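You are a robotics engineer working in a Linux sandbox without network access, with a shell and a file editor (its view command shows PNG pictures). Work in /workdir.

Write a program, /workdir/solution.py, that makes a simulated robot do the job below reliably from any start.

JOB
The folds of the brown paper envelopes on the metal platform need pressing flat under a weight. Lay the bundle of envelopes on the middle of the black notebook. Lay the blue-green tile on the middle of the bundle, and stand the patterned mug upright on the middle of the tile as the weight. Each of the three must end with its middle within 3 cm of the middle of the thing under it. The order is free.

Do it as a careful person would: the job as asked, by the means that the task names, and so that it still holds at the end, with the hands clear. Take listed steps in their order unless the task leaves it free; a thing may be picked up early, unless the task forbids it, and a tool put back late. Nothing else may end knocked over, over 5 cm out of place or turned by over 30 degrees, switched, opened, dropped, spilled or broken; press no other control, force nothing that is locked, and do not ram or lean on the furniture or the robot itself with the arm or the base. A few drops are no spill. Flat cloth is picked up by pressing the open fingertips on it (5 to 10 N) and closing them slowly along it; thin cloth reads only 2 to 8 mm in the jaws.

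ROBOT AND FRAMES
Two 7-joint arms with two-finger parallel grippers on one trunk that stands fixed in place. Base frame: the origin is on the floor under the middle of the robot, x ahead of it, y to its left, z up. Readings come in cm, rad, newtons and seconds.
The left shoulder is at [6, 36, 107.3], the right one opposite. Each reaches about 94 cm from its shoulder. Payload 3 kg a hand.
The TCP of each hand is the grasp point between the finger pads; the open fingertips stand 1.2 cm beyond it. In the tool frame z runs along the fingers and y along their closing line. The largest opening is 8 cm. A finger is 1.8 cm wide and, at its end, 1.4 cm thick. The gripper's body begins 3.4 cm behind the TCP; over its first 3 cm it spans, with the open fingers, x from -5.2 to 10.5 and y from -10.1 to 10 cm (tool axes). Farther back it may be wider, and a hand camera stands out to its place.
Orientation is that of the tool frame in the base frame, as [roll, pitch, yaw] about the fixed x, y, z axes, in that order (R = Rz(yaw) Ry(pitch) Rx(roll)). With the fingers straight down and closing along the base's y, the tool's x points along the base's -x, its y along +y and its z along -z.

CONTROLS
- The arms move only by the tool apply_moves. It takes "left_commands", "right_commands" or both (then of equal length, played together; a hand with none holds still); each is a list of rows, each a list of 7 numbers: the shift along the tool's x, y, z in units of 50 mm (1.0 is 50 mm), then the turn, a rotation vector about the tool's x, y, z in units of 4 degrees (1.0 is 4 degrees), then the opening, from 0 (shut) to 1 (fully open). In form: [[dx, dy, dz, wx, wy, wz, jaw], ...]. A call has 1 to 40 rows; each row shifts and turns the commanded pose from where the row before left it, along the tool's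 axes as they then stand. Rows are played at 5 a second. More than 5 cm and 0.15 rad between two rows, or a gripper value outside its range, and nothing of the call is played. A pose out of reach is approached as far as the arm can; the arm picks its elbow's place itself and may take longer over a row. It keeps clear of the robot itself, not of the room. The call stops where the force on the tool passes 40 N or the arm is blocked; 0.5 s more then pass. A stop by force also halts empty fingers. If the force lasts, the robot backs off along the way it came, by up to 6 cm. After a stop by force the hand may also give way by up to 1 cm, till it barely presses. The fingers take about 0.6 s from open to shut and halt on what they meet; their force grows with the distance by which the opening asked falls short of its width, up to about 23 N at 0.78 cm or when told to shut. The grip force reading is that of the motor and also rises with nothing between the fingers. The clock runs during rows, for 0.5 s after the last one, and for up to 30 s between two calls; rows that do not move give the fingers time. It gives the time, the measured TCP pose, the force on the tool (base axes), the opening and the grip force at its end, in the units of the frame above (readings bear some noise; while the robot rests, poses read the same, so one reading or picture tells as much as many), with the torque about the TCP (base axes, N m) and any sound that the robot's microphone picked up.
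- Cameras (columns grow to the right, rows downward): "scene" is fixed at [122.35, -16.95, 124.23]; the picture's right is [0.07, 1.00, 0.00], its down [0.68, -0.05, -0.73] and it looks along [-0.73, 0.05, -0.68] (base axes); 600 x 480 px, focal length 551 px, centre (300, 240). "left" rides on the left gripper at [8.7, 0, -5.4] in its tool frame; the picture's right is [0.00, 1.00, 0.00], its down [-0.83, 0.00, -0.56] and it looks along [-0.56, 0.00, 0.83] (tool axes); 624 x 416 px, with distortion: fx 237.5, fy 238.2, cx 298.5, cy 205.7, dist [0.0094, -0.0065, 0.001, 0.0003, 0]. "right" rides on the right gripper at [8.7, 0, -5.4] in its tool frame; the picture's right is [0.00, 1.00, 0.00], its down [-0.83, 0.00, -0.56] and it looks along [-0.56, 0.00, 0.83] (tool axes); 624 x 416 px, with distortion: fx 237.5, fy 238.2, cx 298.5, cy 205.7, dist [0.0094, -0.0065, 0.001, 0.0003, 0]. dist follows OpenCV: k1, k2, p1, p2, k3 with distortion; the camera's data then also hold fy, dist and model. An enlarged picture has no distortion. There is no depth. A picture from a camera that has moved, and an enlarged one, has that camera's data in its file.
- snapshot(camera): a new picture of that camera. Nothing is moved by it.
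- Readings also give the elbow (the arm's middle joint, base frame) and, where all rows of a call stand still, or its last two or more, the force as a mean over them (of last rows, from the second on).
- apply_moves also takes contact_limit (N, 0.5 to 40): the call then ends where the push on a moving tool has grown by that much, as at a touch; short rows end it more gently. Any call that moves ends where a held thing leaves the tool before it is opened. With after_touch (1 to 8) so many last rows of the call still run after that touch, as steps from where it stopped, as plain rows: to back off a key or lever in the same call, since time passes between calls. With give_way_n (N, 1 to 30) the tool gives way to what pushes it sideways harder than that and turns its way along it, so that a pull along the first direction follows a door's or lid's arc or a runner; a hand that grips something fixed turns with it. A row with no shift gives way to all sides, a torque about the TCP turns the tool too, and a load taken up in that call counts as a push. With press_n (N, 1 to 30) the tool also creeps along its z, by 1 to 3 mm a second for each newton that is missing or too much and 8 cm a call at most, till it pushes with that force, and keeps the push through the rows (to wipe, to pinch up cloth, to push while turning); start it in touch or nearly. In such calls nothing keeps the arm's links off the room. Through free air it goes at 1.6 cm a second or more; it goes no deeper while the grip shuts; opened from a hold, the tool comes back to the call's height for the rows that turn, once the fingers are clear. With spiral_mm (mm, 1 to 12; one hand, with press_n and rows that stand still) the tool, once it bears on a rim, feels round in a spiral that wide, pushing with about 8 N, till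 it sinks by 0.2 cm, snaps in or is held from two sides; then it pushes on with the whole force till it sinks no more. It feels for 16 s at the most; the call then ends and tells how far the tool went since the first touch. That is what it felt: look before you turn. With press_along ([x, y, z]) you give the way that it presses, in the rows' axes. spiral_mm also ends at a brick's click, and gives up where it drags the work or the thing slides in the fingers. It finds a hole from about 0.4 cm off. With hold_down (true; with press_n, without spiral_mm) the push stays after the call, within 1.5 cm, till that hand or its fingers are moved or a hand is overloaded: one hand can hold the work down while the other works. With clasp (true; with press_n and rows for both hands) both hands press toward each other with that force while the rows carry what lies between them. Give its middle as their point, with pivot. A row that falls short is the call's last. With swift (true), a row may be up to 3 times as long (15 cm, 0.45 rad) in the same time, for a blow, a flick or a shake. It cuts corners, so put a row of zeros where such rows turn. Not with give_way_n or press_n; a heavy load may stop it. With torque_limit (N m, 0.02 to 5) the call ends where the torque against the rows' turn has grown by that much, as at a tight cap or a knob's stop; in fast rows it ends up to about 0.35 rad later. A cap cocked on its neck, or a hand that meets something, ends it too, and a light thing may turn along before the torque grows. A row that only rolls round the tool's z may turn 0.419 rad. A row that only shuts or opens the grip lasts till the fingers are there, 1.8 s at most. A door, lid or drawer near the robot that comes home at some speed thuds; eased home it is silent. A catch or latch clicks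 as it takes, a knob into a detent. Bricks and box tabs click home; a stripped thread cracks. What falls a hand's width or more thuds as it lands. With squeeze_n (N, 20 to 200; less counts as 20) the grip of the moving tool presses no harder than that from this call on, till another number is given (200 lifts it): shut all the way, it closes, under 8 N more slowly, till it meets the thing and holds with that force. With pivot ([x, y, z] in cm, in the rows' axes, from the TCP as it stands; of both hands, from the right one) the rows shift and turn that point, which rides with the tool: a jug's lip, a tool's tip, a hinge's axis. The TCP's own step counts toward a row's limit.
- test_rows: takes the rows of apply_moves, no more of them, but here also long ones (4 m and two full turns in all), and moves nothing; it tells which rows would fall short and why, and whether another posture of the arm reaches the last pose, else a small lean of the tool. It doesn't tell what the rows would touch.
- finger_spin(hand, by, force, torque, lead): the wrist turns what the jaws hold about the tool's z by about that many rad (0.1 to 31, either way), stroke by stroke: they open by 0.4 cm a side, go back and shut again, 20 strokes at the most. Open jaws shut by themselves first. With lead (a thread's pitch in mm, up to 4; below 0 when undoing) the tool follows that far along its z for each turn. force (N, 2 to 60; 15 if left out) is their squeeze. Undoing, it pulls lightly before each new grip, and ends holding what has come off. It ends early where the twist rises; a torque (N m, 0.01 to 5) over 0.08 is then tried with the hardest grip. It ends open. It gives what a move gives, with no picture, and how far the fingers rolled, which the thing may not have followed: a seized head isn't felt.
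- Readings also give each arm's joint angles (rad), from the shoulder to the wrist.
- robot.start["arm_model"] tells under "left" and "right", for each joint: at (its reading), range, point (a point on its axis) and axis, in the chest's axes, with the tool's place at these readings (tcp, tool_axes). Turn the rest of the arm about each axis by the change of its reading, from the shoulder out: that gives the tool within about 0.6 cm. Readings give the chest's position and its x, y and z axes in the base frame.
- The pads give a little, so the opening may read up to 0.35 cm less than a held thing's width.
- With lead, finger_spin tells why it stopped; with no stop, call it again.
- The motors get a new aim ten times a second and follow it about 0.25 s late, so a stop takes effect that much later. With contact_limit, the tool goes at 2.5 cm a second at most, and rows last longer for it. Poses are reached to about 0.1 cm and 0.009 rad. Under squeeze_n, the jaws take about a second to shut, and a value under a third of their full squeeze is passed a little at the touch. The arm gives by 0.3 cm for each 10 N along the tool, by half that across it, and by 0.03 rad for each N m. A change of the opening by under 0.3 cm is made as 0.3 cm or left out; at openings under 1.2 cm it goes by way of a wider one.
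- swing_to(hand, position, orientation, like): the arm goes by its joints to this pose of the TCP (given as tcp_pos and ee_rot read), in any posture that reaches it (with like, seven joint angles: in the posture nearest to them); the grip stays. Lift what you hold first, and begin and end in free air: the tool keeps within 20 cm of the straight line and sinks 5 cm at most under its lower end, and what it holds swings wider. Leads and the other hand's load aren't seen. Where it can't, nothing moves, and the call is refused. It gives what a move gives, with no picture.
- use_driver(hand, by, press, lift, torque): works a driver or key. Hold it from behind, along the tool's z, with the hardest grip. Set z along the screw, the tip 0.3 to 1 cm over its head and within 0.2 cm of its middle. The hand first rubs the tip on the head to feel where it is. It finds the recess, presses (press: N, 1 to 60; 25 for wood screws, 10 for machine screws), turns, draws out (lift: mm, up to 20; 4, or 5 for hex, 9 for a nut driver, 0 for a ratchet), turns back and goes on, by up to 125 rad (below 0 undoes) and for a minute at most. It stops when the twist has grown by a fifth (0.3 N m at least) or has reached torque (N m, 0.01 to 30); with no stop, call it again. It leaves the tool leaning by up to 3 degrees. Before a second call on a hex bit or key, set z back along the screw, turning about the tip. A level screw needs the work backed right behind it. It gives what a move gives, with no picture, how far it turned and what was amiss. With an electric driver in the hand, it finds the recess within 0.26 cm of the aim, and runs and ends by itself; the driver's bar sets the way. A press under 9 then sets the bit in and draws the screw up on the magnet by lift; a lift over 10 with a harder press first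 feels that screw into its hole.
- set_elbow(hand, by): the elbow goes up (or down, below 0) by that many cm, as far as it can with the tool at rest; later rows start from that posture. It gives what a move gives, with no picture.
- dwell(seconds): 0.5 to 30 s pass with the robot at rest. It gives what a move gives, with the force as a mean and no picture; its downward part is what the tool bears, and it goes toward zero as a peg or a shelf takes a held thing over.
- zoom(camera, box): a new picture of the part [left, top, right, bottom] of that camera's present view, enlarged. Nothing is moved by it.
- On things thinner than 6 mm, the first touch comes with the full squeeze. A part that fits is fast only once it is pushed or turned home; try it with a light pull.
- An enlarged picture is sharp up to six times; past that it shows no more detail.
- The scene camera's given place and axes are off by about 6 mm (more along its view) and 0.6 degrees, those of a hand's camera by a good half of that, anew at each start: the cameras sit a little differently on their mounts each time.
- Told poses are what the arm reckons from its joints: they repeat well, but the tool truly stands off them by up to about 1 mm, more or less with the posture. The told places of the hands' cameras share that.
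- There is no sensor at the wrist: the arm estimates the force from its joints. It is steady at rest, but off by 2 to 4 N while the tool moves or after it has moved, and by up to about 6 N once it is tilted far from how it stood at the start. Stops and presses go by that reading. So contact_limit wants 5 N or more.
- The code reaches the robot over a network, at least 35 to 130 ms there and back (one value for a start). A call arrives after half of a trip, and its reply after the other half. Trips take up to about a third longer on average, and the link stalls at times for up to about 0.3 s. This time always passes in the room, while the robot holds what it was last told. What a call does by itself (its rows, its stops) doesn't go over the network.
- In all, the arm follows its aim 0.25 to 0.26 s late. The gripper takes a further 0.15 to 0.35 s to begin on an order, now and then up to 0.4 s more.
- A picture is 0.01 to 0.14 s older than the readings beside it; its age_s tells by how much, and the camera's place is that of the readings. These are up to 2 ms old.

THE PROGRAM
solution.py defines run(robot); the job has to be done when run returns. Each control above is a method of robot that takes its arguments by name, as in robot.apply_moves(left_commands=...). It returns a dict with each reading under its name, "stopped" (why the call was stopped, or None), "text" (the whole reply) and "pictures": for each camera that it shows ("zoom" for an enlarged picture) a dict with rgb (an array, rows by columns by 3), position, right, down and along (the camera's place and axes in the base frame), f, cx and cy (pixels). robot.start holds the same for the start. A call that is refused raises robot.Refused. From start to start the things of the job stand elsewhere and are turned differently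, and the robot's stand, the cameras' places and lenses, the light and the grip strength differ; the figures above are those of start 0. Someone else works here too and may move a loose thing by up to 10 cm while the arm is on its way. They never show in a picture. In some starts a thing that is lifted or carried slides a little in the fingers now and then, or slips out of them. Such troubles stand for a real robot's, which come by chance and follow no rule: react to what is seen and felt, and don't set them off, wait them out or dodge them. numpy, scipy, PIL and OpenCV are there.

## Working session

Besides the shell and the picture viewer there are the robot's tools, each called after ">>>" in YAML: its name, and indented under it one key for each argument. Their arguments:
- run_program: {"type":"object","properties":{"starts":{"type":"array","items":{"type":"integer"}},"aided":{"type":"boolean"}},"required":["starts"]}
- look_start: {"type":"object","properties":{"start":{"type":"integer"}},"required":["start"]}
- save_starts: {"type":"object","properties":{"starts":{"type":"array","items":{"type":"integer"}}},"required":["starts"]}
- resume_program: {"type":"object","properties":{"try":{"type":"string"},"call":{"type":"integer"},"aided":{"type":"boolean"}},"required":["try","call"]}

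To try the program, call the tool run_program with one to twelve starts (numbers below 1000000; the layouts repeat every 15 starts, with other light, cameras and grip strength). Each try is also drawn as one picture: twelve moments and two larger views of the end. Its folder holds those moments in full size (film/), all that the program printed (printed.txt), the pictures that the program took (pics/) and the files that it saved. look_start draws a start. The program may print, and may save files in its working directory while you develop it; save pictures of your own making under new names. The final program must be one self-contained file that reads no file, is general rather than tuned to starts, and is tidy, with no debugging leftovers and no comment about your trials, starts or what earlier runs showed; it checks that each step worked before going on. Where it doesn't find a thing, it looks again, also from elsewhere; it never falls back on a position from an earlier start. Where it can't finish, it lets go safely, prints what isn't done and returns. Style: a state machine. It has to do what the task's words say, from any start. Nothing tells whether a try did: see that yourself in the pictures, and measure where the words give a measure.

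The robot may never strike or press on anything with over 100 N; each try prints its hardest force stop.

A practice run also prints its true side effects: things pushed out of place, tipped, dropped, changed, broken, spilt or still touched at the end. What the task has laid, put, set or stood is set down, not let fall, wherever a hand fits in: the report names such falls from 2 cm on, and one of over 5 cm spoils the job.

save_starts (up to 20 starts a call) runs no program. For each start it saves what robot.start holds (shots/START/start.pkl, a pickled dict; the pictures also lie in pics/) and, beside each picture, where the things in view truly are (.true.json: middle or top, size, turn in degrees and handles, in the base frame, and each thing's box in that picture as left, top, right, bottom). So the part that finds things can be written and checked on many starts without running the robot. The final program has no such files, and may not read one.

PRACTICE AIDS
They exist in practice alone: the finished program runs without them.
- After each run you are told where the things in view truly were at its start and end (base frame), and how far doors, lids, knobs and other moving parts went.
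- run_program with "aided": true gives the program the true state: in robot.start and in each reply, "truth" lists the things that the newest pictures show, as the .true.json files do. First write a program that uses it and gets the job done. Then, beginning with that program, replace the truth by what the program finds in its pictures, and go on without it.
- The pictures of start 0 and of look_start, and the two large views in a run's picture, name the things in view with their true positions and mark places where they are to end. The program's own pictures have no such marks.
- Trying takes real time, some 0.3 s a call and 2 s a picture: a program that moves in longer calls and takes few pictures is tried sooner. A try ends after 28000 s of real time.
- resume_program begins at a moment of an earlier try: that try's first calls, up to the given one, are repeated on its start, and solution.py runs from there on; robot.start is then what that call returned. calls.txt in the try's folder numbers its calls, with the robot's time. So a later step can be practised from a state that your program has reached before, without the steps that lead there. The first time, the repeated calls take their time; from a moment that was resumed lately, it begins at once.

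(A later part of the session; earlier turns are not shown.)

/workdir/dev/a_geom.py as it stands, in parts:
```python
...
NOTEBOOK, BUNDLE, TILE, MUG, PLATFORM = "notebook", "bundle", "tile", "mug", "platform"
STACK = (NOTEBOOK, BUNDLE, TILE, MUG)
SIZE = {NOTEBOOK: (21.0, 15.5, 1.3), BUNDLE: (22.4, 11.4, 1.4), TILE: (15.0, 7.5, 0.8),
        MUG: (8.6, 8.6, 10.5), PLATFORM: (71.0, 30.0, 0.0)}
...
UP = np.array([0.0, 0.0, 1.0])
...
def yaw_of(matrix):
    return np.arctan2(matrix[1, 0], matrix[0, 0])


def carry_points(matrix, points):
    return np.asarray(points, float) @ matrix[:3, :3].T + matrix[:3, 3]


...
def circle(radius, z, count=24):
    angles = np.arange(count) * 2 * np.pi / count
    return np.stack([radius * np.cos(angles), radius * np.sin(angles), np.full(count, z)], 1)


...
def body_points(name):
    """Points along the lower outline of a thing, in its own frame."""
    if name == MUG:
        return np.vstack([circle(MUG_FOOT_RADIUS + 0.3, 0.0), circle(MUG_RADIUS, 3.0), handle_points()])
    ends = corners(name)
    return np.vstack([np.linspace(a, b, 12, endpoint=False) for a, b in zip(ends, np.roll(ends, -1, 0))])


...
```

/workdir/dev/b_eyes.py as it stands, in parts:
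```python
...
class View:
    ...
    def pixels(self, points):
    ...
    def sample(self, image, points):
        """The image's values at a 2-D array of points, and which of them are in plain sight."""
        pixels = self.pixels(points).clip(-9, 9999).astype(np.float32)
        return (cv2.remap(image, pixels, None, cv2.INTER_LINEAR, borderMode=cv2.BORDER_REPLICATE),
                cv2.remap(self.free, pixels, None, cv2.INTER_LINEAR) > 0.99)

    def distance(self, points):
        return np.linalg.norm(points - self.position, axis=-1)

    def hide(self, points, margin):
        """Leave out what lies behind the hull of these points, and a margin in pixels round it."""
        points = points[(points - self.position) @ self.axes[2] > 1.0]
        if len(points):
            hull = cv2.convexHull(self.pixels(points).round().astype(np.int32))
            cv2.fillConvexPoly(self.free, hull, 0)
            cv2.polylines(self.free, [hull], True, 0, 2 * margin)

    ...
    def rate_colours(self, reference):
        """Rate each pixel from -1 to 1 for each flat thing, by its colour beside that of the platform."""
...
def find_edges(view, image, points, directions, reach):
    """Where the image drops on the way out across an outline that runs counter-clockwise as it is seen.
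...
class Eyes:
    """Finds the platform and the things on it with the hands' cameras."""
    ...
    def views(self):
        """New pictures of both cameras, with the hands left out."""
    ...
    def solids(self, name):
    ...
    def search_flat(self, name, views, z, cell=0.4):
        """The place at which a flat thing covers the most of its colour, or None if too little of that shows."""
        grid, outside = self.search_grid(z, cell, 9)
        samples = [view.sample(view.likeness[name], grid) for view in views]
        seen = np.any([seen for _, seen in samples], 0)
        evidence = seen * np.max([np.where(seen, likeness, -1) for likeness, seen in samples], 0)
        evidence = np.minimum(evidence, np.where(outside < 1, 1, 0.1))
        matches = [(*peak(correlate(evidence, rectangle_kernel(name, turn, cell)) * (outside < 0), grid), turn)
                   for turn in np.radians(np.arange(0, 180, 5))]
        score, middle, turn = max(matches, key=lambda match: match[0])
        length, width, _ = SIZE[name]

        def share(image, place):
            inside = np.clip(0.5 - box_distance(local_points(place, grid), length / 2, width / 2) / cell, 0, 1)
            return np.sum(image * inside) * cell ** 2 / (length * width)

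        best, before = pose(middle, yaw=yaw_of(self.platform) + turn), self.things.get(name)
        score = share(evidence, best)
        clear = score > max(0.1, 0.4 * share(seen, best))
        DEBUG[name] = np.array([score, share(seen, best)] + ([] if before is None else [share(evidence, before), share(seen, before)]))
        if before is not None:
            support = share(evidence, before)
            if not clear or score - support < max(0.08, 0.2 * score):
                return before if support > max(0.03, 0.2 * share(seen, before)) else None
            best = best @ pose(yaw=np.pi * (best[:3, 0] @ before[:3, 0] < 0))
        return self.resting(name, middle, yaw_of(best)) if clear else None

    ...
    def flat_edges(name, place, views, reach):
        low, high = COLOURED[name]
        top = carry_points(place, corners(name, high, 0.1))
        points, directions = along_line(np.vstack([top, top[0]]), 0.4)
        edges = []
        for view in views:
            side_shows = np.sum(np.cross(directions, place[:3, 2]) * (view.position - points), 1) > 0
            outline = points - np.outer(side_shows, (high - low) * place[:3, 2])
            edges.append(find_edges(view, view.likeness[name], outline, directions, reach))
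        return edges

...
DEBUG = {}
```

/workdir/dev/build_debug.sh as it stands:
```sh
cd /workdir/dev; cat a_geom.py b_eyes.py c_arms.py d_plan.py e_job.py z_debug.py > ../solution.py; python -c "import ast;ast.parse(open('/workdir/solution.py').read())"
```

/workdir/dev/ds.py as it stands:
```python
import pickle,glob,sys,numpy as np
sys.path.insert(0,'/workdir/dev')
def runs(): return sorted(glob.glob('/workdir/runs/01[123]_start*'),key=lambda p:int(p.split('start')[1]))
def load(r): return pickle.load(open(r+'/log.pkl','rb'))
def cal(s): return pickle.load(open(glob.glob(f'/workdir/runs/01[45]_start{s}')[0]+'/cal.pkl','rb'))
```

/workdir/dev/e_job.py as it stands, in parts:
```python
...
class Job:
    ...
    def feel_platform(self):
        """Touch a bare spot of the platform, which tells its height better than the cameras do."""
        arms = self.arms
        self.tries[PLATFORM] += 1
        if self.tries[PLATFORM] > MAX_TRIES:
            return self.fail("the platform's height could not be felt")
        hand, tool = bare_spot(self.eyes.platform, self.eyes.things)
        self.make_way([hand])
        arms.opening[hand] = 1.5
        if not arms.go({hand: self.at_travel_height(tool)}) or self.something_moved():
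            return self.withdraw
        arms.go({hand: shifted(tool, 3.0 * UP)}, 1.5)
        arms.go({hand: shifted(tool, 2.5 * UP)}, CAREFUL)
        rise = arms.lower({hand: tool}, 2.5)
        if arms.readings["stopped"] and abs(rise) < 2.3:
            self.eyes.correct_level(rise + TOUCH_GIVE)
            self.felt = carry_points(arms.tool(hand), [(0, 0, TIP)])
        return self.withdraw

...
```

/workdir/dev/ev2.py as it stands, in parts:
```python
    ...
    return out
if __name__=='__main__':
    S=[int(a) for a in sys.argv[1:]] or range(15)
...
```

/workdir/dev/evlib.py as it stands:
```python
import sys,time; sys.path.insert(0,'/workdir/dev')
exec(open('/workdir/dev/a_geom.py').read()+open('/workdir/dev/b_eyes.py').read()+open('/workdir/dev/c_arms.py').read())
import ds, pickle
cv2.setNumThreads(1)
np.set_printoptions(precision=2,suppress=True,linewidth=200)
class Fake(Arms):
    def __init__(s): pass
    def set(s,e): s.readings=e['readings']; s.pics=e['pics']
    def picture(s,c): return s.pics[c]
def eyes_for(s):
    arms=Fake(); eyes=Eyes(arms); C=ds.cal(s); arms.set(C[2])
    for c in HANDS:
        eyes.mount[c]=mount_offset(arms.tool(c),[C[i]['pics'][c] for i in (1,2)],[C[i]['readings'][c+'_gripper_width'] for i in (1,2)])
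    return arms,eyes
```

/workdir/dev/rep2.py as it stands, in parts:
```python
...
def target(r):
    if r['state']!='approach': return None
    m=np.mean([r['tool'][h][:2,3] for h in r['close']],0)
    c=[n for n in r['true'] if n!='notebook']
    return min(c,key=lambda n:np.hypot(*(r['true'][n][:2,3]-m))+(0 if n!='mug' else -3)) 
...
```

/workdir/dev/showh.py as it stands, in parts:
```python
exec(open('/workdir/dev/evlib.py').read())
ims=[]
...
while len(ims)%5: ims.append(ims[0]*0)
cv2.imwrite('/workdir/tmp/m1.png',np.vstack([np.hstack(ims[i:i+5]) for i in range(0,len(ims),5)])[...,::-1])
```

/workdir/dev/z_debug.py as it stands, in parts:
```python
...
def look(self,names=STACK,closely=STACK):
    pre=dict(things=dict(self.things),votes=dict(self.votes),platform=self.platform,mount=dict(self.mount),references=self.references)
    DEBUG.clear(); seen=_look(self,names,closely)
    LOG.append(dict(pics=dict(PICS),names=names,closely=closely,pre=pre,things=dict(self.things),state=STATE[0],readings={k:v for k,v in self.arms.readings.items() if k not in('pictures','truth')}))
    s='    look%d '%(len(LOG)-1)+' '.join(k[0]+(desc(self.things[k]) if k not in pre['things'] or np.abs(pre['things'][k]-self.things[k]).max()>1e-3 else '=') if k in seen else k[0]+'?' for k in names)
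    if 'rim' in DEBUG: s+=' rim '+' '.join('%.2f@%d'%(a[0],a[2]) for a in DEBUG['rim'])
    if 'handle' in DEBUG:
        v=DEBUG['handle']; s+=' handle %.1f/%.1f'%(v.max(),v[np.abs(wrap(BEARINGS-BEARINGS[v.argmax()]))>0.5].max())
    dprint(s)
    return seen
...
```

```bash
cd /workdir/runs; cut -c1-220 016_start1/trace.txt | grep -v '^      [lr] '; grep -A5 -B5 feel_platform 016_start0/trace.txt | cut -c1-200
```

```text
[calibrate] t=9 cpu=0.2 -> find_platform{'left': array([ 0.08, -0.25,  0.28]), 'right': array([ 0.02, -0.13, -0.  ])}
[find_platform] t=10 cpu=0.9 -> survey (52.0 -1.0 57.0 y-60 t0) z=57.00
    look0 n(46.5 8.4 57.0 y-45 t0) b(56.8 -7.5 57.0 y45 t0) t(73.6 -24.4 57.0 y45 t0) m(37.0 22.6 57.0 y125 t0) rim 0.84@32 0.36@39 handle 1.0/0.6
[survey] t=13 cpu=0.6 -> find_handle
    look1 n= b= t= m(37.1 22.5 57.0 y125 t0) rim 0.82@27 0.51@83 handle 3.6/0.9
[find_handle] t=21 cpu=0.6 -> choose
[choose] t=21 cpu=0.0 -> feel_platform
    look2 n= b= t= m= rim 0.78@42 0.46@24
[feel_platform] t=35 cpu=0.5 -> withdraw (52.0 -1.0 57.0 y-60 t0) z=57.04
[withdraw] t=39 cpu=0.0 -> survey
    look3 n(46.5 8.4 57.0 y-45 t0) b(56.8 -7.4 57.0 y45 t0) t(73.6 -24.4 57.0 y45 t0) m(36.8 22.5 57.0 y125 t0) rim 0.84@32 0.35@39 handle 3.9/0.3
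[survey] t=44 cpu=0.6 -> choose
[choose] t=44 cpu=0.2 -> approach bundle ('right',) SLIDE goal(58.5 -10.5 57.0 y45 t0) score 0.0 (56.8 -7.4 59.6 y-135 t0)
    look4 n= b(56.9 -7.6 57.0 y45 t0) t= m= rim 0.81@42 0.42@15
    look5 n= b(56.7 -7.9 57.0 y45 t0) t= m= rim 0.80@42 0.20@7
    look6 n= b(56.6 -8.0 57.0 y45 t0) t= m= rim 0.81@42 0.00@52
    look7 n= b(56.7 -7.9 57.0 y45 t0) t= m= rim 0.81@42 0.00@52
[approach] t=56 cpu=2.1 -> slide
[slide] t=64 cpu=0.0 -> withdraw
[withdraw] t=68 cpu=0.0 -> survey
    look8 n(46.5 8.4 57.0 y-45 t0) b(58.5 -9.8 57.0 y45 t0) t(73.6 -24.4 57.0 y45 t0) m= rim 0.84@32 0.35@39 handle 3.6/0.4
[survey] t=72 cpu=0.6 -> choose
[choose] t=72 cpu=0.1 -> approach bundle ('left', 'right') carry goal(46.5 8.4 58.3 y25 t0) score 7.3 (62.4 1.7 58.5 y90 t8) (54.7 -21.4 58.5 y-90 t8)
    look9 n= b(58.9 -9.9 57.0 y45 t0) t= m? rim 0.35@17 0.37@17
    look10 n= b(59.0 -9.8 57.0 y46 t0) t= m? rim 0.16@6 0.17@9
    look11 n= b(58.5 -10.4 57.0 y46 t0) t? m? rim 0.00@49 0.00@69
    look12 n= b(59.2 -9.7 57.0 y47 t0) t? m? rim 0.00@48 0.00@69
[approach] t=83 cpu=2.0 -> grip
[grip] t=93 cpu=0.0 -> carry
    look13 n= t? m? rim 0.00@49 0.00@68
    look14 n(44.0 7.3 57.0 y-136 t0) t? m? rim 0.00@46 0.00@57
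[carry] t=103 cpu=0.8 -> set_down
[set_down] t=105 cpu=0.0 -> release
[release] t=107 cpu=0.0 -> withdraw
[withdraw] t=111 cpu=0.0 -> survey
    look15 n(46.5 8.4 57.0 y135 t0) b(43.9 7.8 58.3 y12 t0) t(73.6 -24.4 57.0 y45 t0) m= rim 0.82@32 0.34@39 handle 3.8/0.5
[survey] t=116 cpu=0.6 -> choose
[choose] t=116 cpu=0.1 -> approach bundle ('left', 'right') carry goal(46.5 8.4 58.3 y15 t0) score 7.7 (53.4 15.3 59.8 y57 t8) (34.4 0.2 59.8 y-123 t8)
    look16 n= b(44.4 7.7 58.3 y14 t0) t= m= rim 0.76@24 0.37@21
    look17 n= b(44.2 7.6 58.3 y15 t0) t? m? rim 0.26@21 0.20@14
    look18 n= b(44.2 8.1 58.3 y12 t0) t? m? rim 0.00@43 0.00@37
    look19 n= b(43.4 7.3 58.3 y16 t0) t? m? rim 0.00@44 0.00@35
[approach] t=128 cpu=2.0 -> grip
[grip] t=139 cpu=0.0 -> carry
[carry] t=142 cpu=0.0 -> set_down
[set_down] t=144 cpu=0.0 -> release
[release] t=145 cpu=0.0 -> withdraw
[withdraw] t=150 cpu=0.0 -> survey
    look20 n(46.5 8.4 57.0 y135 t0) b(46.5 8.4 58.3 y11 t0) t(73.6 -24.4 57.0 y45 t0) m(37.1 22.5 57.0 y125 t0) rim 0.86@32 0.36@39 handle 3.8/0.8
[survey] t=155 cpu=0.6 -> choose
[choose] t=155 cpu=0.2 -> approach tile ('right',) carry goal(46.5 8.4 59.7 y1 t0) score 7.1 (73.6 -24.4 58.4 y-135 t0)
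    look21 n= b= t(73.9 -24.7 57.0 y45 t0) m= rim 0.88@42 0.38@18
    look22 n= b= t(73.9 -24.7 57.0 y45 t0) m= rim 0.88@42 0.15@7
    look23 n= b= t(73.9 -24.7 57.0 y45 t0) m= rim 0.88@42 0.00@76
    look24 n= b= t(73.9 -24.7 57.0 y45 t0) m= rim 0.88@42 0.00@76
[approach] t=168 cpu=2.0 -> grip
[grip] t=175 cpu=0.0 -> carry
    look25 n= b= m= rim 0.88@42 0.00@76
    look26 n= b= m= rim 0.88@42 0.00@66
    look27 n= b= m= rim 0.88@42 0.00@55
    look28 n= b= m= rim 0.88@42 0.00@45
    look29 n= b= m= rim 0.89@42 0.00@35
[carry] t=192 cpu=1.8 -> set_down
[set_down] t=195 cpu=0.0 -> release
[release] t=196 cpu=0.0 -> withdraw
[withdraw] t=200 cpu=0.0 -> survey
    look30 n(46.6 8.5 57.0 y135 t0) b(46.5 8.4 58.3 y12 t0) t(46.6 8.7 59.7 y1 t0) m(36.8 22.5 57.0 y125 t0) rim 0.84@32 0.42@34 handle 3.7/0.8
[survey] t=205 cpu=0.5 -> choose
[choose] t=205 cpu=0.2 -> approach mug ('right',) carry goal(47.1 8.1 60.5 y131 t0) score 7.6 (38.9 19.5 65.3 y-145 t7)
    look31 n= b= t= m(37.0 22.6 57.0 y125 t0) rim 0.84@42 0.80@17 handle 6.1/0.6
    look32 n= b= t= m(37.1 22.5 57.0 y125 t0) rim 0.85@42 0.79@16 handle 6.0/0.7
    look33 n= b= t= m(36.9 22.4 57.0 y125 t0) rim 0.70@42 0.66@13 handle 5.1/0.4
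    look34 n= b= t= m= rim 0.71@42 0.64@13 handle 5.6/0.5
[approach] t=218 cpu=2.3 -> grip
[grip] t=228 cpu=0.0 -> carry
    look35 n= b= t=
    look36 n= b= t=
[carry] t=236 cpu=0.5 -> set_down
[set_down] t=239 cpu=0.0 -> release
[release] t=241 cpu=0.0 -> withdraw
[withdraw] t=245 cpu=0.0 -> survey
    look37 n(46.6 8.5 57.0 y136 t0) b(46.6 8.4 58.3 y11 t0) t(46.6 8.7 59.7 y1 t0) m(47.0 8.4 60.5 y135 t0) rim 0.85@28 0.74@39 handle 3.1/1.0
[survey] t=249 cpu=0.6 -> choose
[choose] t=249 cpu=0.0 -> finish
[find_platform] t=11 cpu=0.8 -> survey (58.0 -1.0 56.5 y-60 t0) z=56.50
    look0 n(53.8 8.4 56.5 y-45 t0) b(64.4 -8.7 56.5 y45 t0) t(78.8 -25.2 56.5 y45 t0) m(41.4 20.6 56.5 y125 t0) rim 0.89@31 0.38@37 handle 1.5/1.0
[survey] t=14 cpu=0.6 -> find_handle
    look1 n= b= t= m(41.0 20.4 56.5 y125 t0) rim 0.77@28 0.44@63 handle 4.4/0.4
[find_handle] t=23 cpu=0.6 -> choose
[choose] t=23 cpu=0.0 -> feel_platform
      l [47.98, 46.02, 88.55] F[-0.7, 1.2, -0.7] w7.94   
      r [64.58, -28.28, 75.47] F[-2.5, -0.2, -0.8] w1.52   
    look2 n= b= t= m= rim 0.81@43 0.44@26
      r [64.54, -28.42, 60.7] F[0.1, -0.5, -0.1] w1.52   
      r [64.59, -28.45, 60.1] F[0.7, -2.3, -0.8] w1.52   
      r [64.55, -28.44, 58.08] F[-0.9, 1.0, -0.6] w1.52  stopped in row 17 (right hand): TOUCH 
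      r [64.59, -28.46, 58.07] F[-1.3, 0.9, -0.4] w1.52  stopped in row 3 (right hand): TOUCH 
[feel_platform] t=39 cpu=0.5 -> withdraw (58.0 -1.0 57.0 y-60 t0) z=57.05
[withdraw] t=43 cpu=0.0 -> survey
    look3 n(53.7 8.2 57.0 y-45 t0) b(64.1 -8.5 57.0 y45 t0) t(78.5 -25.0 57.0 y44 t0) m(41.2 20.5 57.0 y125 t0) rim 0.87@31 0.39@45 handle 4.2/0.4
[survey] t=48 cpu=0.6 -> choose
[choose] t=48 cpu=0.2 -> approach bundle ('right',) SLIDE goal(64.1 -12.0 57.0 y45 t0) score 0.0 (64.1 -8.5 59.6 y-135 t0)
    look4 n= b(64.4 -8.6 57.0 y45 t0) t= m= rim 0.86@42 0.41@17
```

View /workdir/runs/016_start1/film.png

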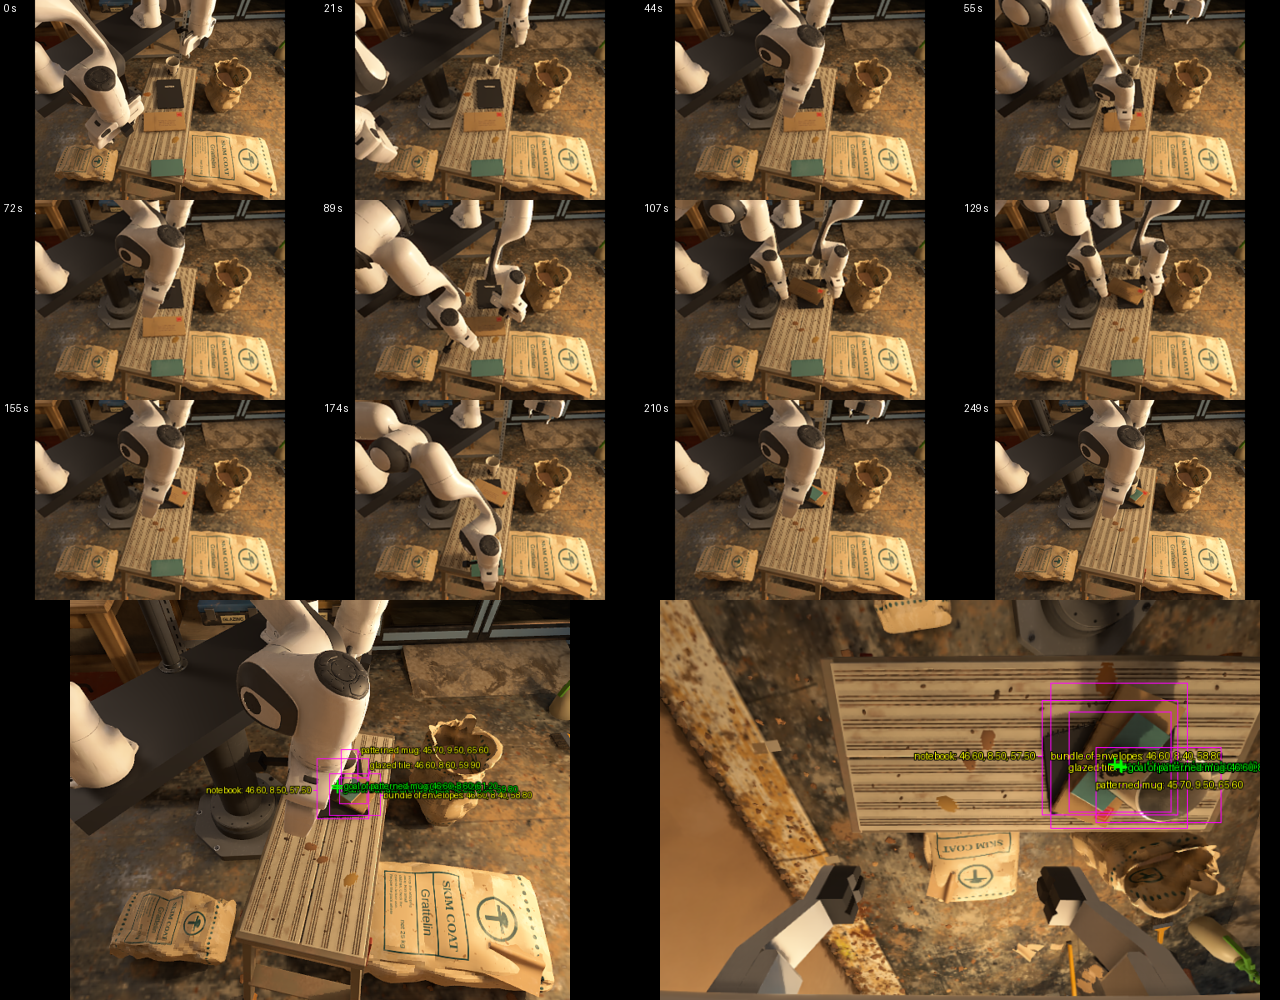

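```bash
cd /workdir/dev; export OMP_NUM_THREADS=1 OPENBLAS_NUM_THREADS=1
sed -i 's/^TOUCH_GIVE = .*/TOUCH_GAP = 0.07  # how far over a surface the fingertips read after a touch/; s/rise + TOUCH_GIVE/rise - TOUCH_GAP/' e_job.py
cat > replay.py <<'E'
# replay.py run look name : redo a logged look and draw it
exec(open('/workdir/dev/evlib.py').read())
import glob
def restore(e):
    arms=Fake(); arms.set(e); eyes=Eyes(arms); p=e['pre']
    eyes.things=dict(p['things']); eyes.votes=dict(p['votes']); eyes.platform=p['platform']; eyes.mount=p['mount']; eyes.references=p['references']
    return arms,eyes
def desc(T): return '(%.1f %.1f %.1f y%.0f)'%(*T[:3,3],np.degrees(yaw_of(T)))
if __name__=='__main__':
  rows=[]
  for a in sys.argv[1:]:
    r,i,n=a.split(','); n={'n':NOTEBOOK,'b':BUNDLE,'t':TILE}[n]
    e=ds.load(glob.glob('/workdir/runs/'+r)[0])[int(i)]
    arms,eyes=restore(e); before=dict(eyes.things); DEBUG.clear(); views=eyes.views(); seen=eyes.look(e['names'],e['closely'])
    print(a,seen,desc(eyes.things[n]),DEBUG.get(n))
    ims=[]
    for v,ref in zip(views,eyes.references):
        v.rate_colours(ref)
        for o in STACK[STACK.index(n)+1:]:
            for p in eyes.solids(o): v.hide(p,1)
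        im=v.picture['rgb'].copy(); lk=((v.likeness[n]+1)*127).astype('u1')[...,None].repeat(3,2); lk[v.free==0]=(60,60,140)
        for T,col in ((before.get(n),(255,0,0)),(eyes.things[n],(0,255,0))):
            if T is None: continue
            P=carry_points(T,body_points(n)+SIZE[n][2]*UP); P=P[(P-v.position)@v.axes[2]>1]
            for p in v.pixels(P):
                for m in (im,lk): cv2.circle(m,tuple(p.round().astype(int).tolist()),1,col,-1)
        ims+=[im,lk]
    rows.append(cv2.resize(np.hstack(ims),None,fx=0.75,fy=0.75,interpolation=cv2.INTER_AREA))
  cv2.imwrite('/workdir/tmp/m1.png',np.vstack(rows)[...,::-1])
E
python replay.py 016_start1,14,n 016_start1,11,b 016_start1,12,b 016_start1,19,b
```

```text
016_start1,14,n {'notebook'} (44.0 7.3 57.0 y-136) [0.39 0.62 0.31 0.43]
016_start1,11,b {'bundle', 'notebook'} (58.5 -10.4 57.0 y46) [0.33 0.66 0.26 0.65]
016_start1,12,b {'bundle', 'notebook'} (59.2 -9.7 57.0 y47) [0.35 0.67 0.25 0.65]
016_start1,19,b {'bundle', 'notebook'} (43.4 7.3 58.3 y16) [0.3  0.64 0.26 0.65]
```

View /workdir/tmp/m1.png

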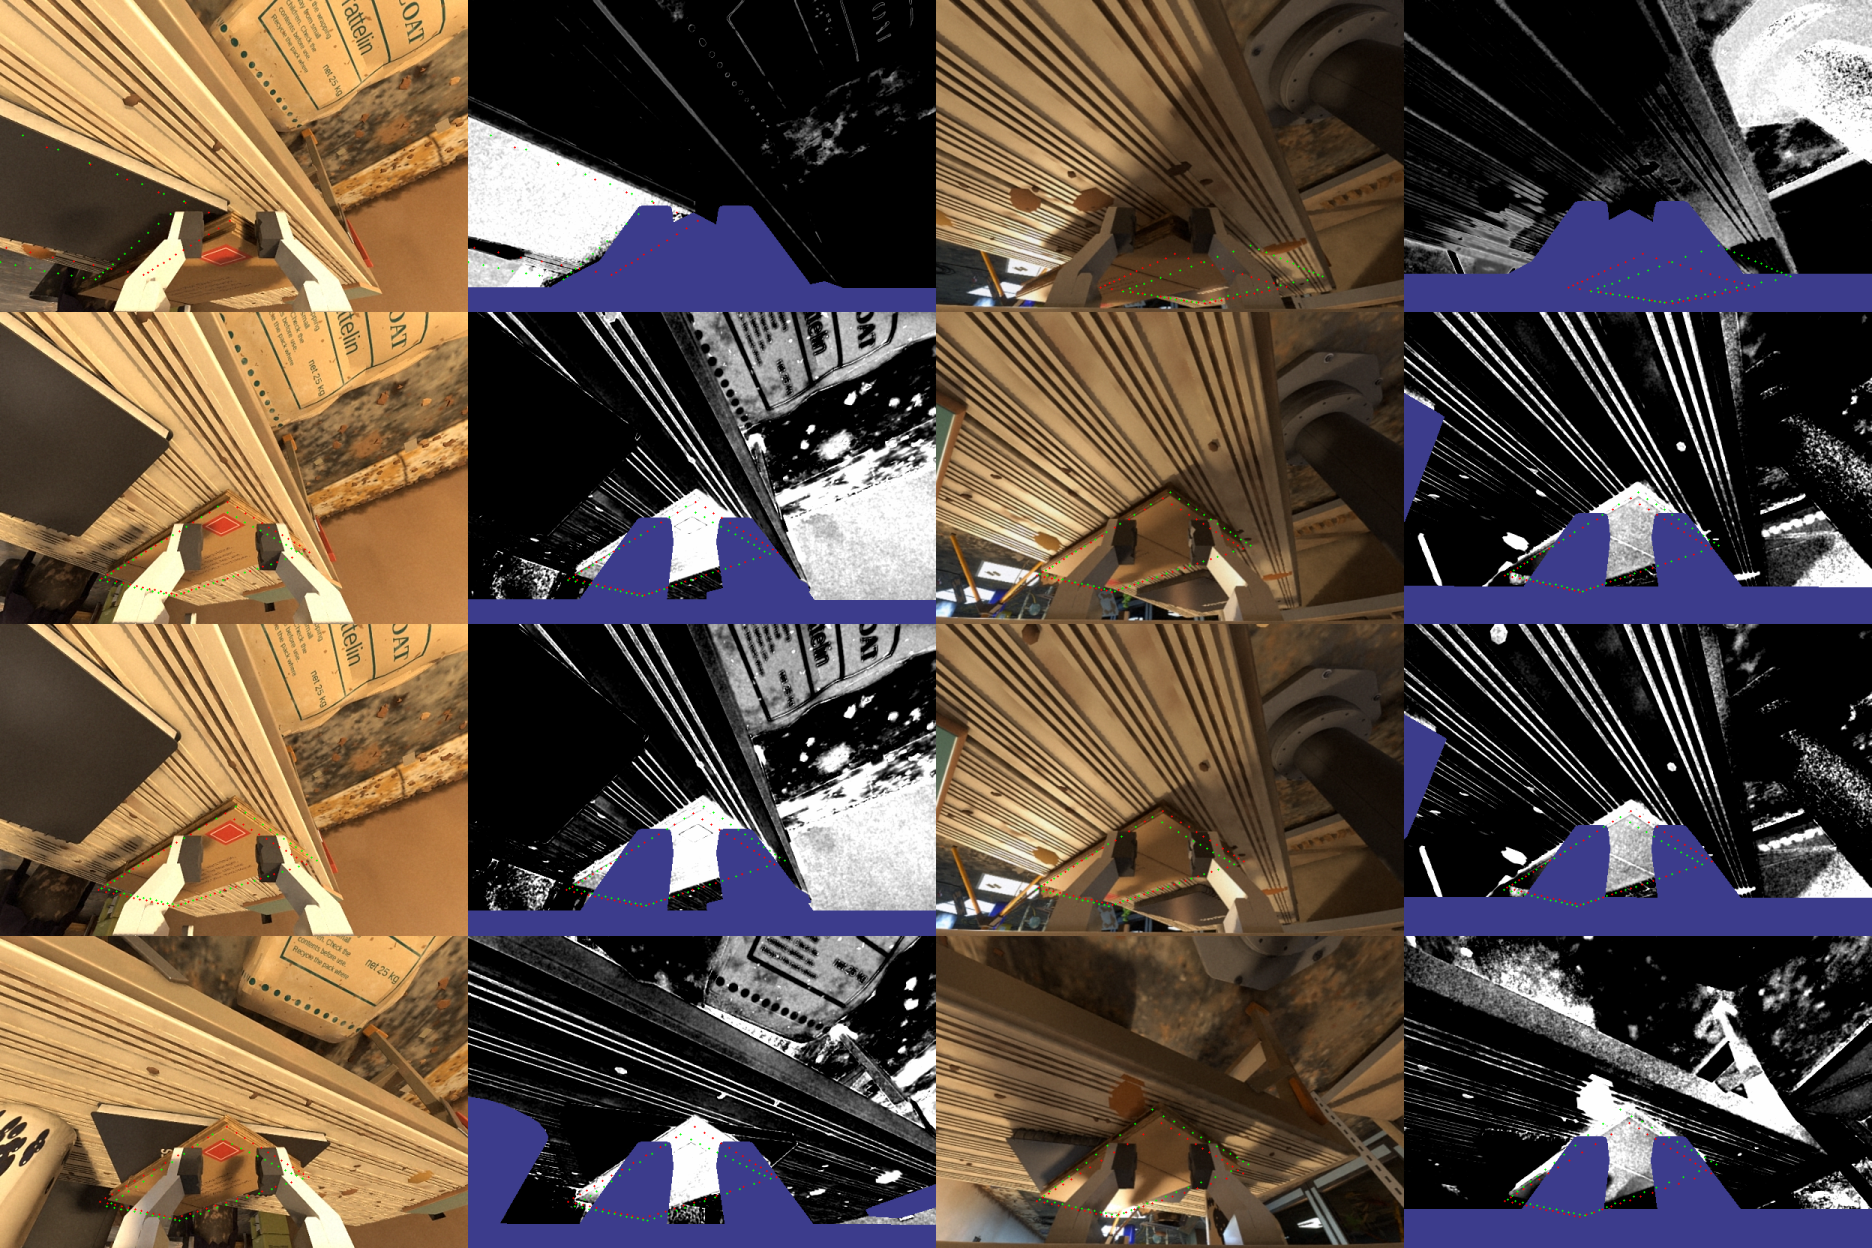

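```bash
cd /workdir/dev; cat > moves.py <<'E'
import ds,numpy as np
np.set_printoptions(precision=1,suppress=True)
for s,r in enumerate(ds.runs()):
    L=ds.load(r); last={}
    for i,e in enumerate(L):
        for k,t in e['truth'].items():
            c=np.array(t['centre'][:2])
            if k in last and k!='hop-up platform':
                d=np.hypot(*(c-last[k][0]))
                if d>1 and (e['state']=='approach' or k=='notebook' or (e['state']=='carry' and not k.split()[0] in {1:'bundle',2:'glazed',3:'patterned'}[len(e['names'])])):
                    print(s,i,L[i-1]['state'],'->',e['state'],e['close'],k,last[k][0],c,'d %.1f'%d,'yaw',last[k][1],t['yaw'],'t',L[i-1]['readings']['t'],e['readings']['t'],[np.array(e['readings'][h+'_tcp_pos']) for h in('left','right')])
            last[k]=(c,t['yaw'])
E
python moves.py
```

```text
0 4 approach -> approach ('right',) bundle of envelopes [64.3 -8.5] [ 63.9 -16.6] d 8.1 yaw 45.0 45.0 t 14.2 15.9 [array([48. , 46. , 88.7]), array([64.3, -8.5, 63. ])]
3 4 approach -> approach ('left', 'right') bundle of envelopes [62.6 -5.4] [ 60.9 -13.1] d 7.9 yaw 45.0 45.0 t 10.6 11.9 [array([66.5,  7.1, 61.8]), array([ 58.8, -18. ,  61.7])]
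4 11 approach -> approach ('right',) glazed tile [ 69.3 -25.5] [ 65.1 -18.5] d 8.2 yaw 45.0 44.0 t 55.5 57.1 [array([48.1, 46. , 88.8]), array([ 69.3, -25.5,  61.6])]
6 4 approach -> approach ('left', 'right') bundle of envelopes [63.  -9.4] [ 62.8 -16.1] d 6.7 yaw 45.0 45.0 t 11.8 13.7 [array([66.9,  3.1, 61.7]), array([ 59.1, -21.9,  61.7])]
9 4 approach -> approach ('left', 'right') bundle of envelopes [60.5 -8.2] [ 57.7 -14.9] d 7.3 yaw 45.0 45.0 t 10.6 12.0 [array([64.4,  4.3, 61.7]), array([ 56.6, -20.7,  61.7])]
10 4 approach -> approach ('left', 'right') bundle of envelopes [63.  -6.9] [ 59.2 -13.1] d 7.3 yaw 45.0 46.0 t 10.6 12.0 [array([66.9,  5.5, 61.7]), array([ 59.1, -19.4,  61.7])]
```

```bash
cd /workdir/dev; ls ../runs | tr '\n' ' '; sed -i 's/enumerate(ds.runs())/[(r.split("\/")[-1],r) for r in sorted(ds.glob.glob("\/workdir\/runs\/0*")) if ds.glob.glob(r+"\/log.pkl") and int(r.split("\/")[-1][:3])<16]/' moves.py; python moves.py | cut -c1-230; ls ../runs/016_start1 | head -20
```

```text
002_start0 003_start0 004_start0 005_start0 006_start2 007_start2 008_start2 009_start2 010_start1 011_start1 012_start0 012_start2 012_start3 012_start4 012_start5 012_start6 012_start7 012_start8 013_start10 013_start11 013_start12 013_start13 013_start14 013_start9 014_start0 014_start1 014_start2 014_start3 014_start4 014_start5 014_start6 014_start7 015_start10 015_start11 015_start12 015_start13 015_start14 015_start8 015_start9 016_start0 016_start1 012_start0 4 approach -> approach ('right',) bundle of envelopes [64.3 -8.5] [ 63.9 -16.6] d 8.1 yaw 45.0 45.0 t 14.2 15.9 [array([48. , 46. , 88.7]), array([64.3, -8.5, 63. ])]
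012_start3 4 approach -> approach ('left', 'right') bundle of envelopes [62.6 -5.4] [ 60.9 -13.1] d 7.9 yaw 45.0 45.0 t 10.6 11.9 [array([66.5,  7.1, 61.8]), array([ 58.8, -18. ,  61.7])]
012_start4 11 approach -> approach ('right',) glazed tile [ 69.3 -25.5] [ 65.1 -18.5] d 8.2 yaw 45.0 44.0 t 55.5 57.1 [array([48.1, 46. , 88.8]), array([ 69.3, -25.5,  61.6])]
012_start6 4 approach -> approach ('left', 'right') bundle of envelopes [63.  -9.4] [ 62.8 -16.1] d 6.7 yaw 45.0 45.0 t 11.8 13.7 [array([66.9,  3.1, 61.7]), array([ 59.1, -21.9,  61.7])]
013_start10 4 approach -> approach ('left', 'right') bundle of envelopes [63.  -6.9] [ 59.2 -13.1] d 7.3 yaw 45.0 46.0 t 10.6 12.0 [array([66.9,  5.5, 61.7]), array([ 59.1, -19.4,  61.7])]
013_start9 4 approach -> approach ('left', 'right') bundle of envelopes [60.5 -8.2] [ 57.7 -14.9] d 7.3 yaw 45.0 45.0 t 10.6 12.0 [array([64.4,  4.3, 61.7]), array([ 56.6, -20.7,  61.7])]
calls.txt
film
film.png
log.pkl
pics
printed.txt
solution.py
trace.txt
```

```bash
cd /workdir/dev; export OMP_NUM_THREADS=1 OPENBLAS_NUM_THREADS=1
python - <<'E'
s=open('b_eyes.py').read()
s=s.replace('''    def distance(self, points):
        return np.linalg.norm(points - self.position, axis=-1)
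''','''    def distance(self, points):
        return np.linalg.norm(points - self.position, axis=-1)

    def steep(self, points):
        """Which points are seen from high enough to tell where on a level surface they lie."""
        return self.position[2] - points[..., 2] > 0.33 * self.distance(points)
''')
s=s.replace('''        samples = [view.sample(view.likeness[name], grid) for view in views]
        seen = np.any([seen for _, seen in samples], 0)
        evidence = seen * np.max([np.where(seen, likeness, -1) for likeness, seen in samples], 0)
''','''        evidence, seen = np.full(outside.shape, -1.0), np.zeros(outside.shape, bool)
        for view in views:
            likeness, shown = view.sample(view.likeness[name], grid)
            shown &= view.steep(grid)
            evidence, seen = np.where(shown, np.maximum(evidence, likeness), evidence), seen | shown
        evidence *= seen
''')
s=s.replace('''            edges.append(find_edges(view, view.likeness[name], outline, directions, reach))''','''            steep = view.steep(outline)
            if steep.any():
                edges.append(find_edges(view, view.likeness[name], outline[steep], directions[steep], reach))''')
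open('b_eyes.py','w').write(s)
E
cat > rep5.py <<'E'
import pickle,numpy as np,sys
np.set_printoptions(precision=2,suppress=True,linewidth=220)
out=pickle.load(open('/workdir/tmp/ev2.pkl','rb'))
exec(open('rep2.py').read().split("for n in ('notebook'")[0].split("print('time'")[1].split('\n',1)[1])
D={}
k=0
for r in out:
    k=k+1 if r['state']=='approach' else 0
    n=target(r)
    for n in ([n] if n else ['bundle','tile'] if r['state']=='survey' else []):
        if n in r['seen'] and np.hypot(*r['err'][n][:2])<1.2: D.setdefault((n,len(r['close'] or ()) if k else 0,k),[]).append(r['err'][n])
for key in sorted(D):
    E=np.array(D[key]); print(key,len(E),'mean',E.mean(0),'sd',E.std(0),'max',np.abs(E).max(0))
E
python ev2.py; python rep2.py 0.8 notebook bundle tile mug| head -50; python rep5.py
```

```text
time 0.3599202876419466
notebook survey    seen  73/ 73 mean [-0.04 -0.06  0.    0.03] sd [0.2  0.24 0.   1.04] max [0.77 0.54 0.   3.6 ]
notebook approach  seen 203/226 mean [-0.04 -0.06  0.   -0.01] sd [0.19 0.25 0.   1.01] max [0.77 0.54 0.   3.6 ]
notebook carry     seen 107/122 mean [-0.04 -0.03  0.   -0.02] sd [0.19 0.23 0.   1.03] max [0.77 0.54 0.   3.6 ]
bundle   survey    seen  73/ 73 mean [-0.07 -0.07  0.   -0.16] sd [0.13 0.15 0.   0.56] max [0.42 0.54 0.   1.86]
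bundle   target    seen  79/ 79 mean [0.03 0.01 0.   0.2 ] sd [0.24 0.43 0.   0.57] max [1.27 3.62 0.   1.34]
bundle   approach  seen 147/147 mean [-0.06 -0.07  0.   -0.25] sd [0.12 0.13 0.   0.65] max [0.27 0.36 0.   1.86]
bundle   carry     seen  87/ 87 mean [-0.09 -0.07  0.   -0.27] sd [0.21 0.13 0.   0.63] max [1.74 0.36 0.   1.86]
tile     survey    seen  73/ 73 mean [-0.03 -0.04 -0.    0.02] sd [0.12 0.14 0.   0.51] max [0.29 0.33 0.01 2.22]
tile     target    seen  87/ 87 mean [-0.02  0.   -0.    0.  ] sd [0.09 0.1  0.01 0.34] max [0.27 0.32 0.03 0.9 ]
tile     approach  seen 134/139 mean [-0.04 -0.04  0.   -0.01] sd [0.09 0.15 0.   0.47] max [0.27 0.33 0.   1.46]
tile     carry     seen  25/ 25 mean [-0.02 -0.07  0.   -0.12] sd [0.09 0.12 0.   0.55] max [0.17 0.24 0.   1.46]
mug      survey    seen  73/ 73 mean [0.09 0.02 0.   1.95] sd [ 0.13  0.16  0.   31.79] max [  0.41   0.35   0.   153.  ]
mug      target    seen  60/ 60 mean [ 0.13  0.04  0.   -2.  ] sd [0.16 0.19 0.   0.  ] max [0.41 0.44 0.   2.  ]
mug      approach  seen  93/166 mean [0.09 0.02 0.   4.67] sd [ 0.12  0.15  0.   31.45] max [  0.38   0.27   0.   153.  ]
ERR  0 4 approach T bundle [ 1.02  3.62  0.   -0.85] [0.84 0.91 0.52 0.98] 
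ERR  1 1 survey   mug [  0.19  -0.06   0.   153.  ] None ([(0.85, 33), (0.34, 36)], np.float32(0.78911895))
('bundle', 0, 0) 73 mean [-0.07 -0.07  0.   -0.16] sd [0.13 0.15 0.   0.56] max [0.42 0.54 0.   1.86]
('bundle', 1, 1) 2 mean [-0.06 -0.09  0.   -0.29] sd [0.01 0.06 0.   0.13] max [0.08 0.14 0.   0.43]
('bundle', 1, 2) 2 mean [-0.03 -0.12  0.   -0.3 ] sd [0.03 0.01 0.   0.11] max [0.07 0.13 0.   0.42]
('bundle', 1, 3) 1 mean [ 0.23 -0.11  0.   -0.13] sd [0. 0. 0. 0.] max [0.23 0.11 0.   0.13]
('bundle', 1, 4) 1 mean [ 0.11 -0.11  0.   -0.1 ] sd [0. 0. 0. 0.] max [0.11 0.11 0.   0.1 ]
('bundle', 2, 1) 19 mean [ 0.   -0.04  0.    0.24] sd [0.13 0.08 0.   0.59] max [0.28 0.14 0.   1.34]
('bundle', 2, 2) 19 mean [-0.   -0.03  0.    0.24] sd [0.13 0.08 0.   0.55] max [0.24 0.15 0.   1.17]
('bundle', 2, 3) 18 mean [-0.02 -0.05  0.    0.25] sd [0.2  0.06 0.   0.56] max [0.45 0.17 0.   1.32]
('bundle', 2, 4) 15 mean [ 0.02 -0.05  0.    0.26] sd [0.18 0.07 0.   0.59] max [0.44 0.16 0.   1.2 ]
('mug', 1, 1) 15 mean [ 0.13  0.07  0.   -2.  ] sd [0.16 0.2  0.   0.  ] max [0.41 0.44 0.   2.  ]
('mug', 1, 2) 15 mean [ 0.13  0.08  0.   -2.  ] sd [0.16 0.19 0.   0.  ] max [0.41 0.44 0.   2.  ]
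('mug', 1, 3) 15 mean [ 0.13  0.01  0.   -2.  ] sd [0.16 0.18 0.   0.  ] max [0.41 0.4  0.   2.  ]
('mug', 1, 4) 15 mean [ 0.12 -0.    0.   -2.  ] sd [0.17 0.19 0.   0.  ] max [0.41 0.4  0.   2.  ]
('tile', 0, 0) 73 mean [-0.03 -0.04 -0.    0.02] sd [0.12 0.14 0.   0.51] max [0.29 0.33 0.01 2.22]
('tile', 1, 1) 22 mean [-0.01 -0.   -0.   -0.03] sd [0.1  0.11 0.01 0.35] max [0.27 0.32 0.03 0.9 ]
('tile', 1, 2) 22 mean [-0.01  0.   -0.   -0.02] sd [0.08 0.1  0.01 0.32] max [0.24 0.27 0.03 0.7 ]
('tile', 1, 3) 22 mean [-0.04  0.01 -0.    0.05] sd [0.08 0.09 0.01 0.34] max [0.21 0.26 0.03 0.7 ]
('tile', 1, 4) 21 mean [-0.03  0.01 -0.    0.  ] sd [0.07 0.08 0.01 0.34] max [0.19 0.23 0.02 0.74]Traceback (most recent call last):
  File "/workdir/dev/rep2.py", line 21, in <module>
    print('ERR ',r['s'],r['i'],r['state'],'T' if tg else ' ',n,e,r['dbg'].get(n),([(round(float(a[0]),2),round(a[2])) for a in r['dbg'].get('rim',[])],r['dbg']['handle'].max()) if n=='mug' else '')
                                                                                                                                                       ~~~~~~~~^^^^^^^^^^
KeyError: 'handle'
```

```bash
cd /workdir/dev; python - <<'E'
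s=open('b_eyes.py').read()
s=s.replace('''            steep = view.steep(outline)
            if steep.any():
                edges.append(find_edges(view, view.likeness[name], outline[steep], directions[steep], reach))''','''            found, outward, offsets, weights = find_edges(view, view.likeness[name], outline, directions, reach)
            edges.append((found, outward, offsets, weights * view.steep(found)))''')
open('b_eyes.py','w').write(s)
E
cat > summ.sh <<'E'
# summ.sh glob : one line per run
for r in /workdir/runs/$1; do echo "$(basename $r): $(grep -E '^\[' $r/trace.txt | sed -E 's/^\[([a-z_]+)\].*-> ([a-zA-Z_]+) ?([a-z]*)( \([^)]*\))? ?(SLIDE)?.*/\1>\2:\3\5/' | awk -F'[>:]' '{ if($1=="choose") printf "%s ", ($2=="approach"?"<"$3">":$2); else if($1=="find_handle") printf "H "; else if($1=="approach"&&$2=="withdraw") printf "A! "; else if($1=="grip"&&$2!="carry") printf "G! "; else if($2=="give_up") printf "GIVEUP "}') $(grep -m1 -A0 '^\[feel' $r/trace.txt | sed 's/.*z=/z=/')"; done
E
sh build_debug.sh
```

```text
(no output)
```

>>> run_program:
  starts: [17,18,19,20,21,22,23,24]

```text
start 17: the program ran to its end; ended at 672 s after 438 calls; force stops 0; side effects: none; picture: runs/017_start17/film.png
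truly, at the start (base frame, cm): bundle of envelopes middle [61.1, -15.5, 57.5], turned 45.0 degrees; notebook middle [50.1, 4.9, 57.5], turned 45.0 degrees; glazed tile middle [70.8, -27.2, 57.2], turned 45.0 degrees; patterned mug middle [39.8, 19.8, 62.1], turned 127.0 degrees; hop-up platform middle [55.1, -5.0, 28.4], turned -60.0 degrees
truly, at the end (base frame, cm): bundle of envelopes middle [50.2, 5.0, 58.8], turned 25.0 degrees; notebook middle [50.1, 4.9, 57.5], turned 45.0 degrees; glazed tile middle [54.5, -2.6, 59.3], turned 19.0 degrees; patterned mug middle [60.5, -13.8, 62.1], turned 120.0 degrees
Stopped: the tile could not be put in place. Not seen in place: tile, mug.

start 18: the program ran to its end; ended at 193 s after 140 calls; force stops 0; side effects: none; picture: runs/017_start18/film.png
truly, at the start (base frame, cm): bundle of envelopes middle [62.6, -5.4, 57.5], turned 45.0 degrees; notebook middle [49.4, 10.0, 57.5], turned 58.0 degrees; glazed tile middle [75.3, -21.9, 57.2], turned 45.0 degrees; patterned mug middle [31.1, 23.7, 62.1], turned 127.0 degrees; hop-up platform middle [55.1, 2.1, 28.4], turned -59.0 degrees
truly, at the end (base frame, cm): bundle of envelopes middle [49.4, 9.9, 58.8], turned 46.0 degrees; notebook middle [49.4, 10.0, 57.5], turned 58.0 degrees; glazed tile middle [49.3, 9.7, 59.9], turned 46.0 degrees; patterned mug middle [48.7, 10.6, 65.6], turned 126.0 degrees
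Done; offsets in cm: bundle 0.1, tile 0.2, mug 1.2

start 19: the program ran to its end; ended at 188 s after 139 calls; force stops 0; side effects: none; picture: runs/017_start19/film.png
truly, at the start (base frame, cm): bundle of envelopes middle [60.2, -8.2, 57.5], turned 45.0 degrees; notebook middle [43.9, 4.2, 57.5], turned -134.0 degrees; glazed tile middle [69.3, -25.5, 57.2], turned 45.0 degrees; patterned mug middle [31.8, 19.2, 62.1], turned 127.0 degrees
truly, at the end (base frame, cm): bundle of envelopes middle [43.4, 4.2, 58.8], turned 24.0 degrees; notebook middle [43.9, 4.2, 57.5], turned -134.0 degrees; glazed tile middle [43.3, 3.9, 59.9], turned 33.0 degrees; patterned mug middle [42.7, 4.6, 65.6], turned 124.0 degrees
Done; offsets in cm: bundle 0.4, tile 0.3, mug 1.0

start 20: the program ran to its end; ended at 251 s after 191 calls; force stops 0; side effects: none; picture: runs/017_start20/film.png
truly, at the start (base frame, cm): bundle of envelopes middle [62.4, -12.3, 57.5], turned 45.0 degrees; notebook middle [46.6, 8.5, 57.5], turned 45.0 degrees; glazed tile middle [71.8, -21.0, 57.2], turned 45.0 degrees; patterned mug middle [34.5, 22.4, 62.1], turned 127.0 degrees
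truly, at the end (base frame, cm): bundle of envelopes middle [46.6, 8.9, 58.8], turned 25.0 degrees; notebook middle [46.6, 8.5, 57.5], turned 45.0 degrees; glazed tile middle [46.5, 8.9, 59.9], turned 5.0 degrees; patterned mug middle [45.9, 9.7, 65.6], turned 124.0 degrees
Done; offsets in cm: bundle 0.3, tile 0.2, mug 1.1

start 21: the program ran to its end; ended at 220 s after 158 calls; force stops 0; side effects: none; picture: runs/017_start21/film.png
truly, at the start (base frame, cm): bundle of envelopes middle [63.0, -9.4, 57.5], turned 45.0 degrees; notebook middle [49.8, 2.7, 57.5], turned 42.0 degrees; glazed tile middle [75.7, -24.2, 57.2], turned 45.0 degrees; patterned mug middle [34.8, 17.9, 62.1], turned 127.0 degrees
truly, at the end (base frame, cm): bundle of envelopes middle [49.9, 2.7, 58.8], turned 41.0 degrees; notebook middle [49.8, 2.7, 57.5], turned 42.0 degrees; glazed tile middle [50.1, 2.8, 59.9], turned 41.0 degrees; patterned mug middle [49.4, 3.5, 65.6], turned 130.0 degrees
Done; offsets in cm: bundle 0.3, tile 0.2, mug 1.2

start 22: the program ran to its end; ended at 179 s after 138 calls; force stops 0; side effects: none; picture: runs/017_start22/film.png
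truly, at the start (base frame, cm): bundle of envelopes middle [57.7, -9.3, 57.5], turned 45.0 degrees; notebook middle [46.6, 8.5, 57.5], turned 45.0 degrees; glazed tile middle [66.9, -20.3, 57.2], turned 45.0 degrees; patterned mug middle [27.6, 19.0, 62.1], turned 127.0 degrees
truly, at the end (base frame, cm): bundle of envelopes middle [46.6, 8.5, 58.8], turned 44.0 degrees; notebook middle [46.6, 8.5, 57.5], turned 45.0 degrees; glazed tile middle [46.4, 8.5, 59.9], turned 43.0 degrees; patterned mug middle [45.7, 9.3, 65.6], turned 128.0 degrees
Done; offsets in cm: bundle 0.3, tile 0.2, mug 1.3

start 23: the program ran to its end; ended at 255 s after 194 calls; force stops 0; side effects: none; picture: runs/017_start23/film.png
truly, at the start (base frame, cm): bundle of envelopes middle [61.0, -7.3, 57.5], turned 45.0 degrees; notebook middle [43.2, 2.2, 57.5], turned -142.0 degrees; glazed tile middle [73.3, -23.7, 57.2], turned 45.0 degrees; patterned mug middle [38.1, 25.1, 62.1], turned 127.0 degrees
truly, at the end (base frame, cm): bundle of envelopes middle [42.9, 2.5, 58.8], turned 17.0 degrees; notebook middle [43.2, 2.2, 57.5], turned -142.0 degrees; glazed tile middle [42.9, 2.6, 59.9], turned 15.0 degrees; patterned mug middle [42.2, 3.4, 65.6], turned 132.0 degrees
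Done; offsets in cm: bundle 0.6, tile 0.1, mug 1.1

start 24: the program ran to its end; ended at 472 s after 272 calls; force stops 0; side effects: none; picture: runs/017_start24/film.png
truly, at the start (base frame, cm): bundle of envelopes middle [60.5, -8.2, 57.5], turned 45.0 degrees; notebook middle [44.9, 4.4, 57.5], turned 165.0 degrees; glazed tile middle [70.4, -23.1, 57.2], turned 45.0 degrees; patterned mug middle [29.2, 18.2, 62.1], turned 127.0 degrees
truly, at the end (base frame, cm): bundle of envelopes middle [44.7, 12.5, 58.8], turned 41.0 degrees; notebook middle [45.7, 11.7, 57.5], turned 164.0 degrees; glazed tile middle [44.8, 12.5, 59.9], turned 32.0 degrees; patterned mug middle [29.2, 18.2, 62.1], turned 127.0 degrees
Stopped: the mug could not be put in place. Not seen in place: mug.
```

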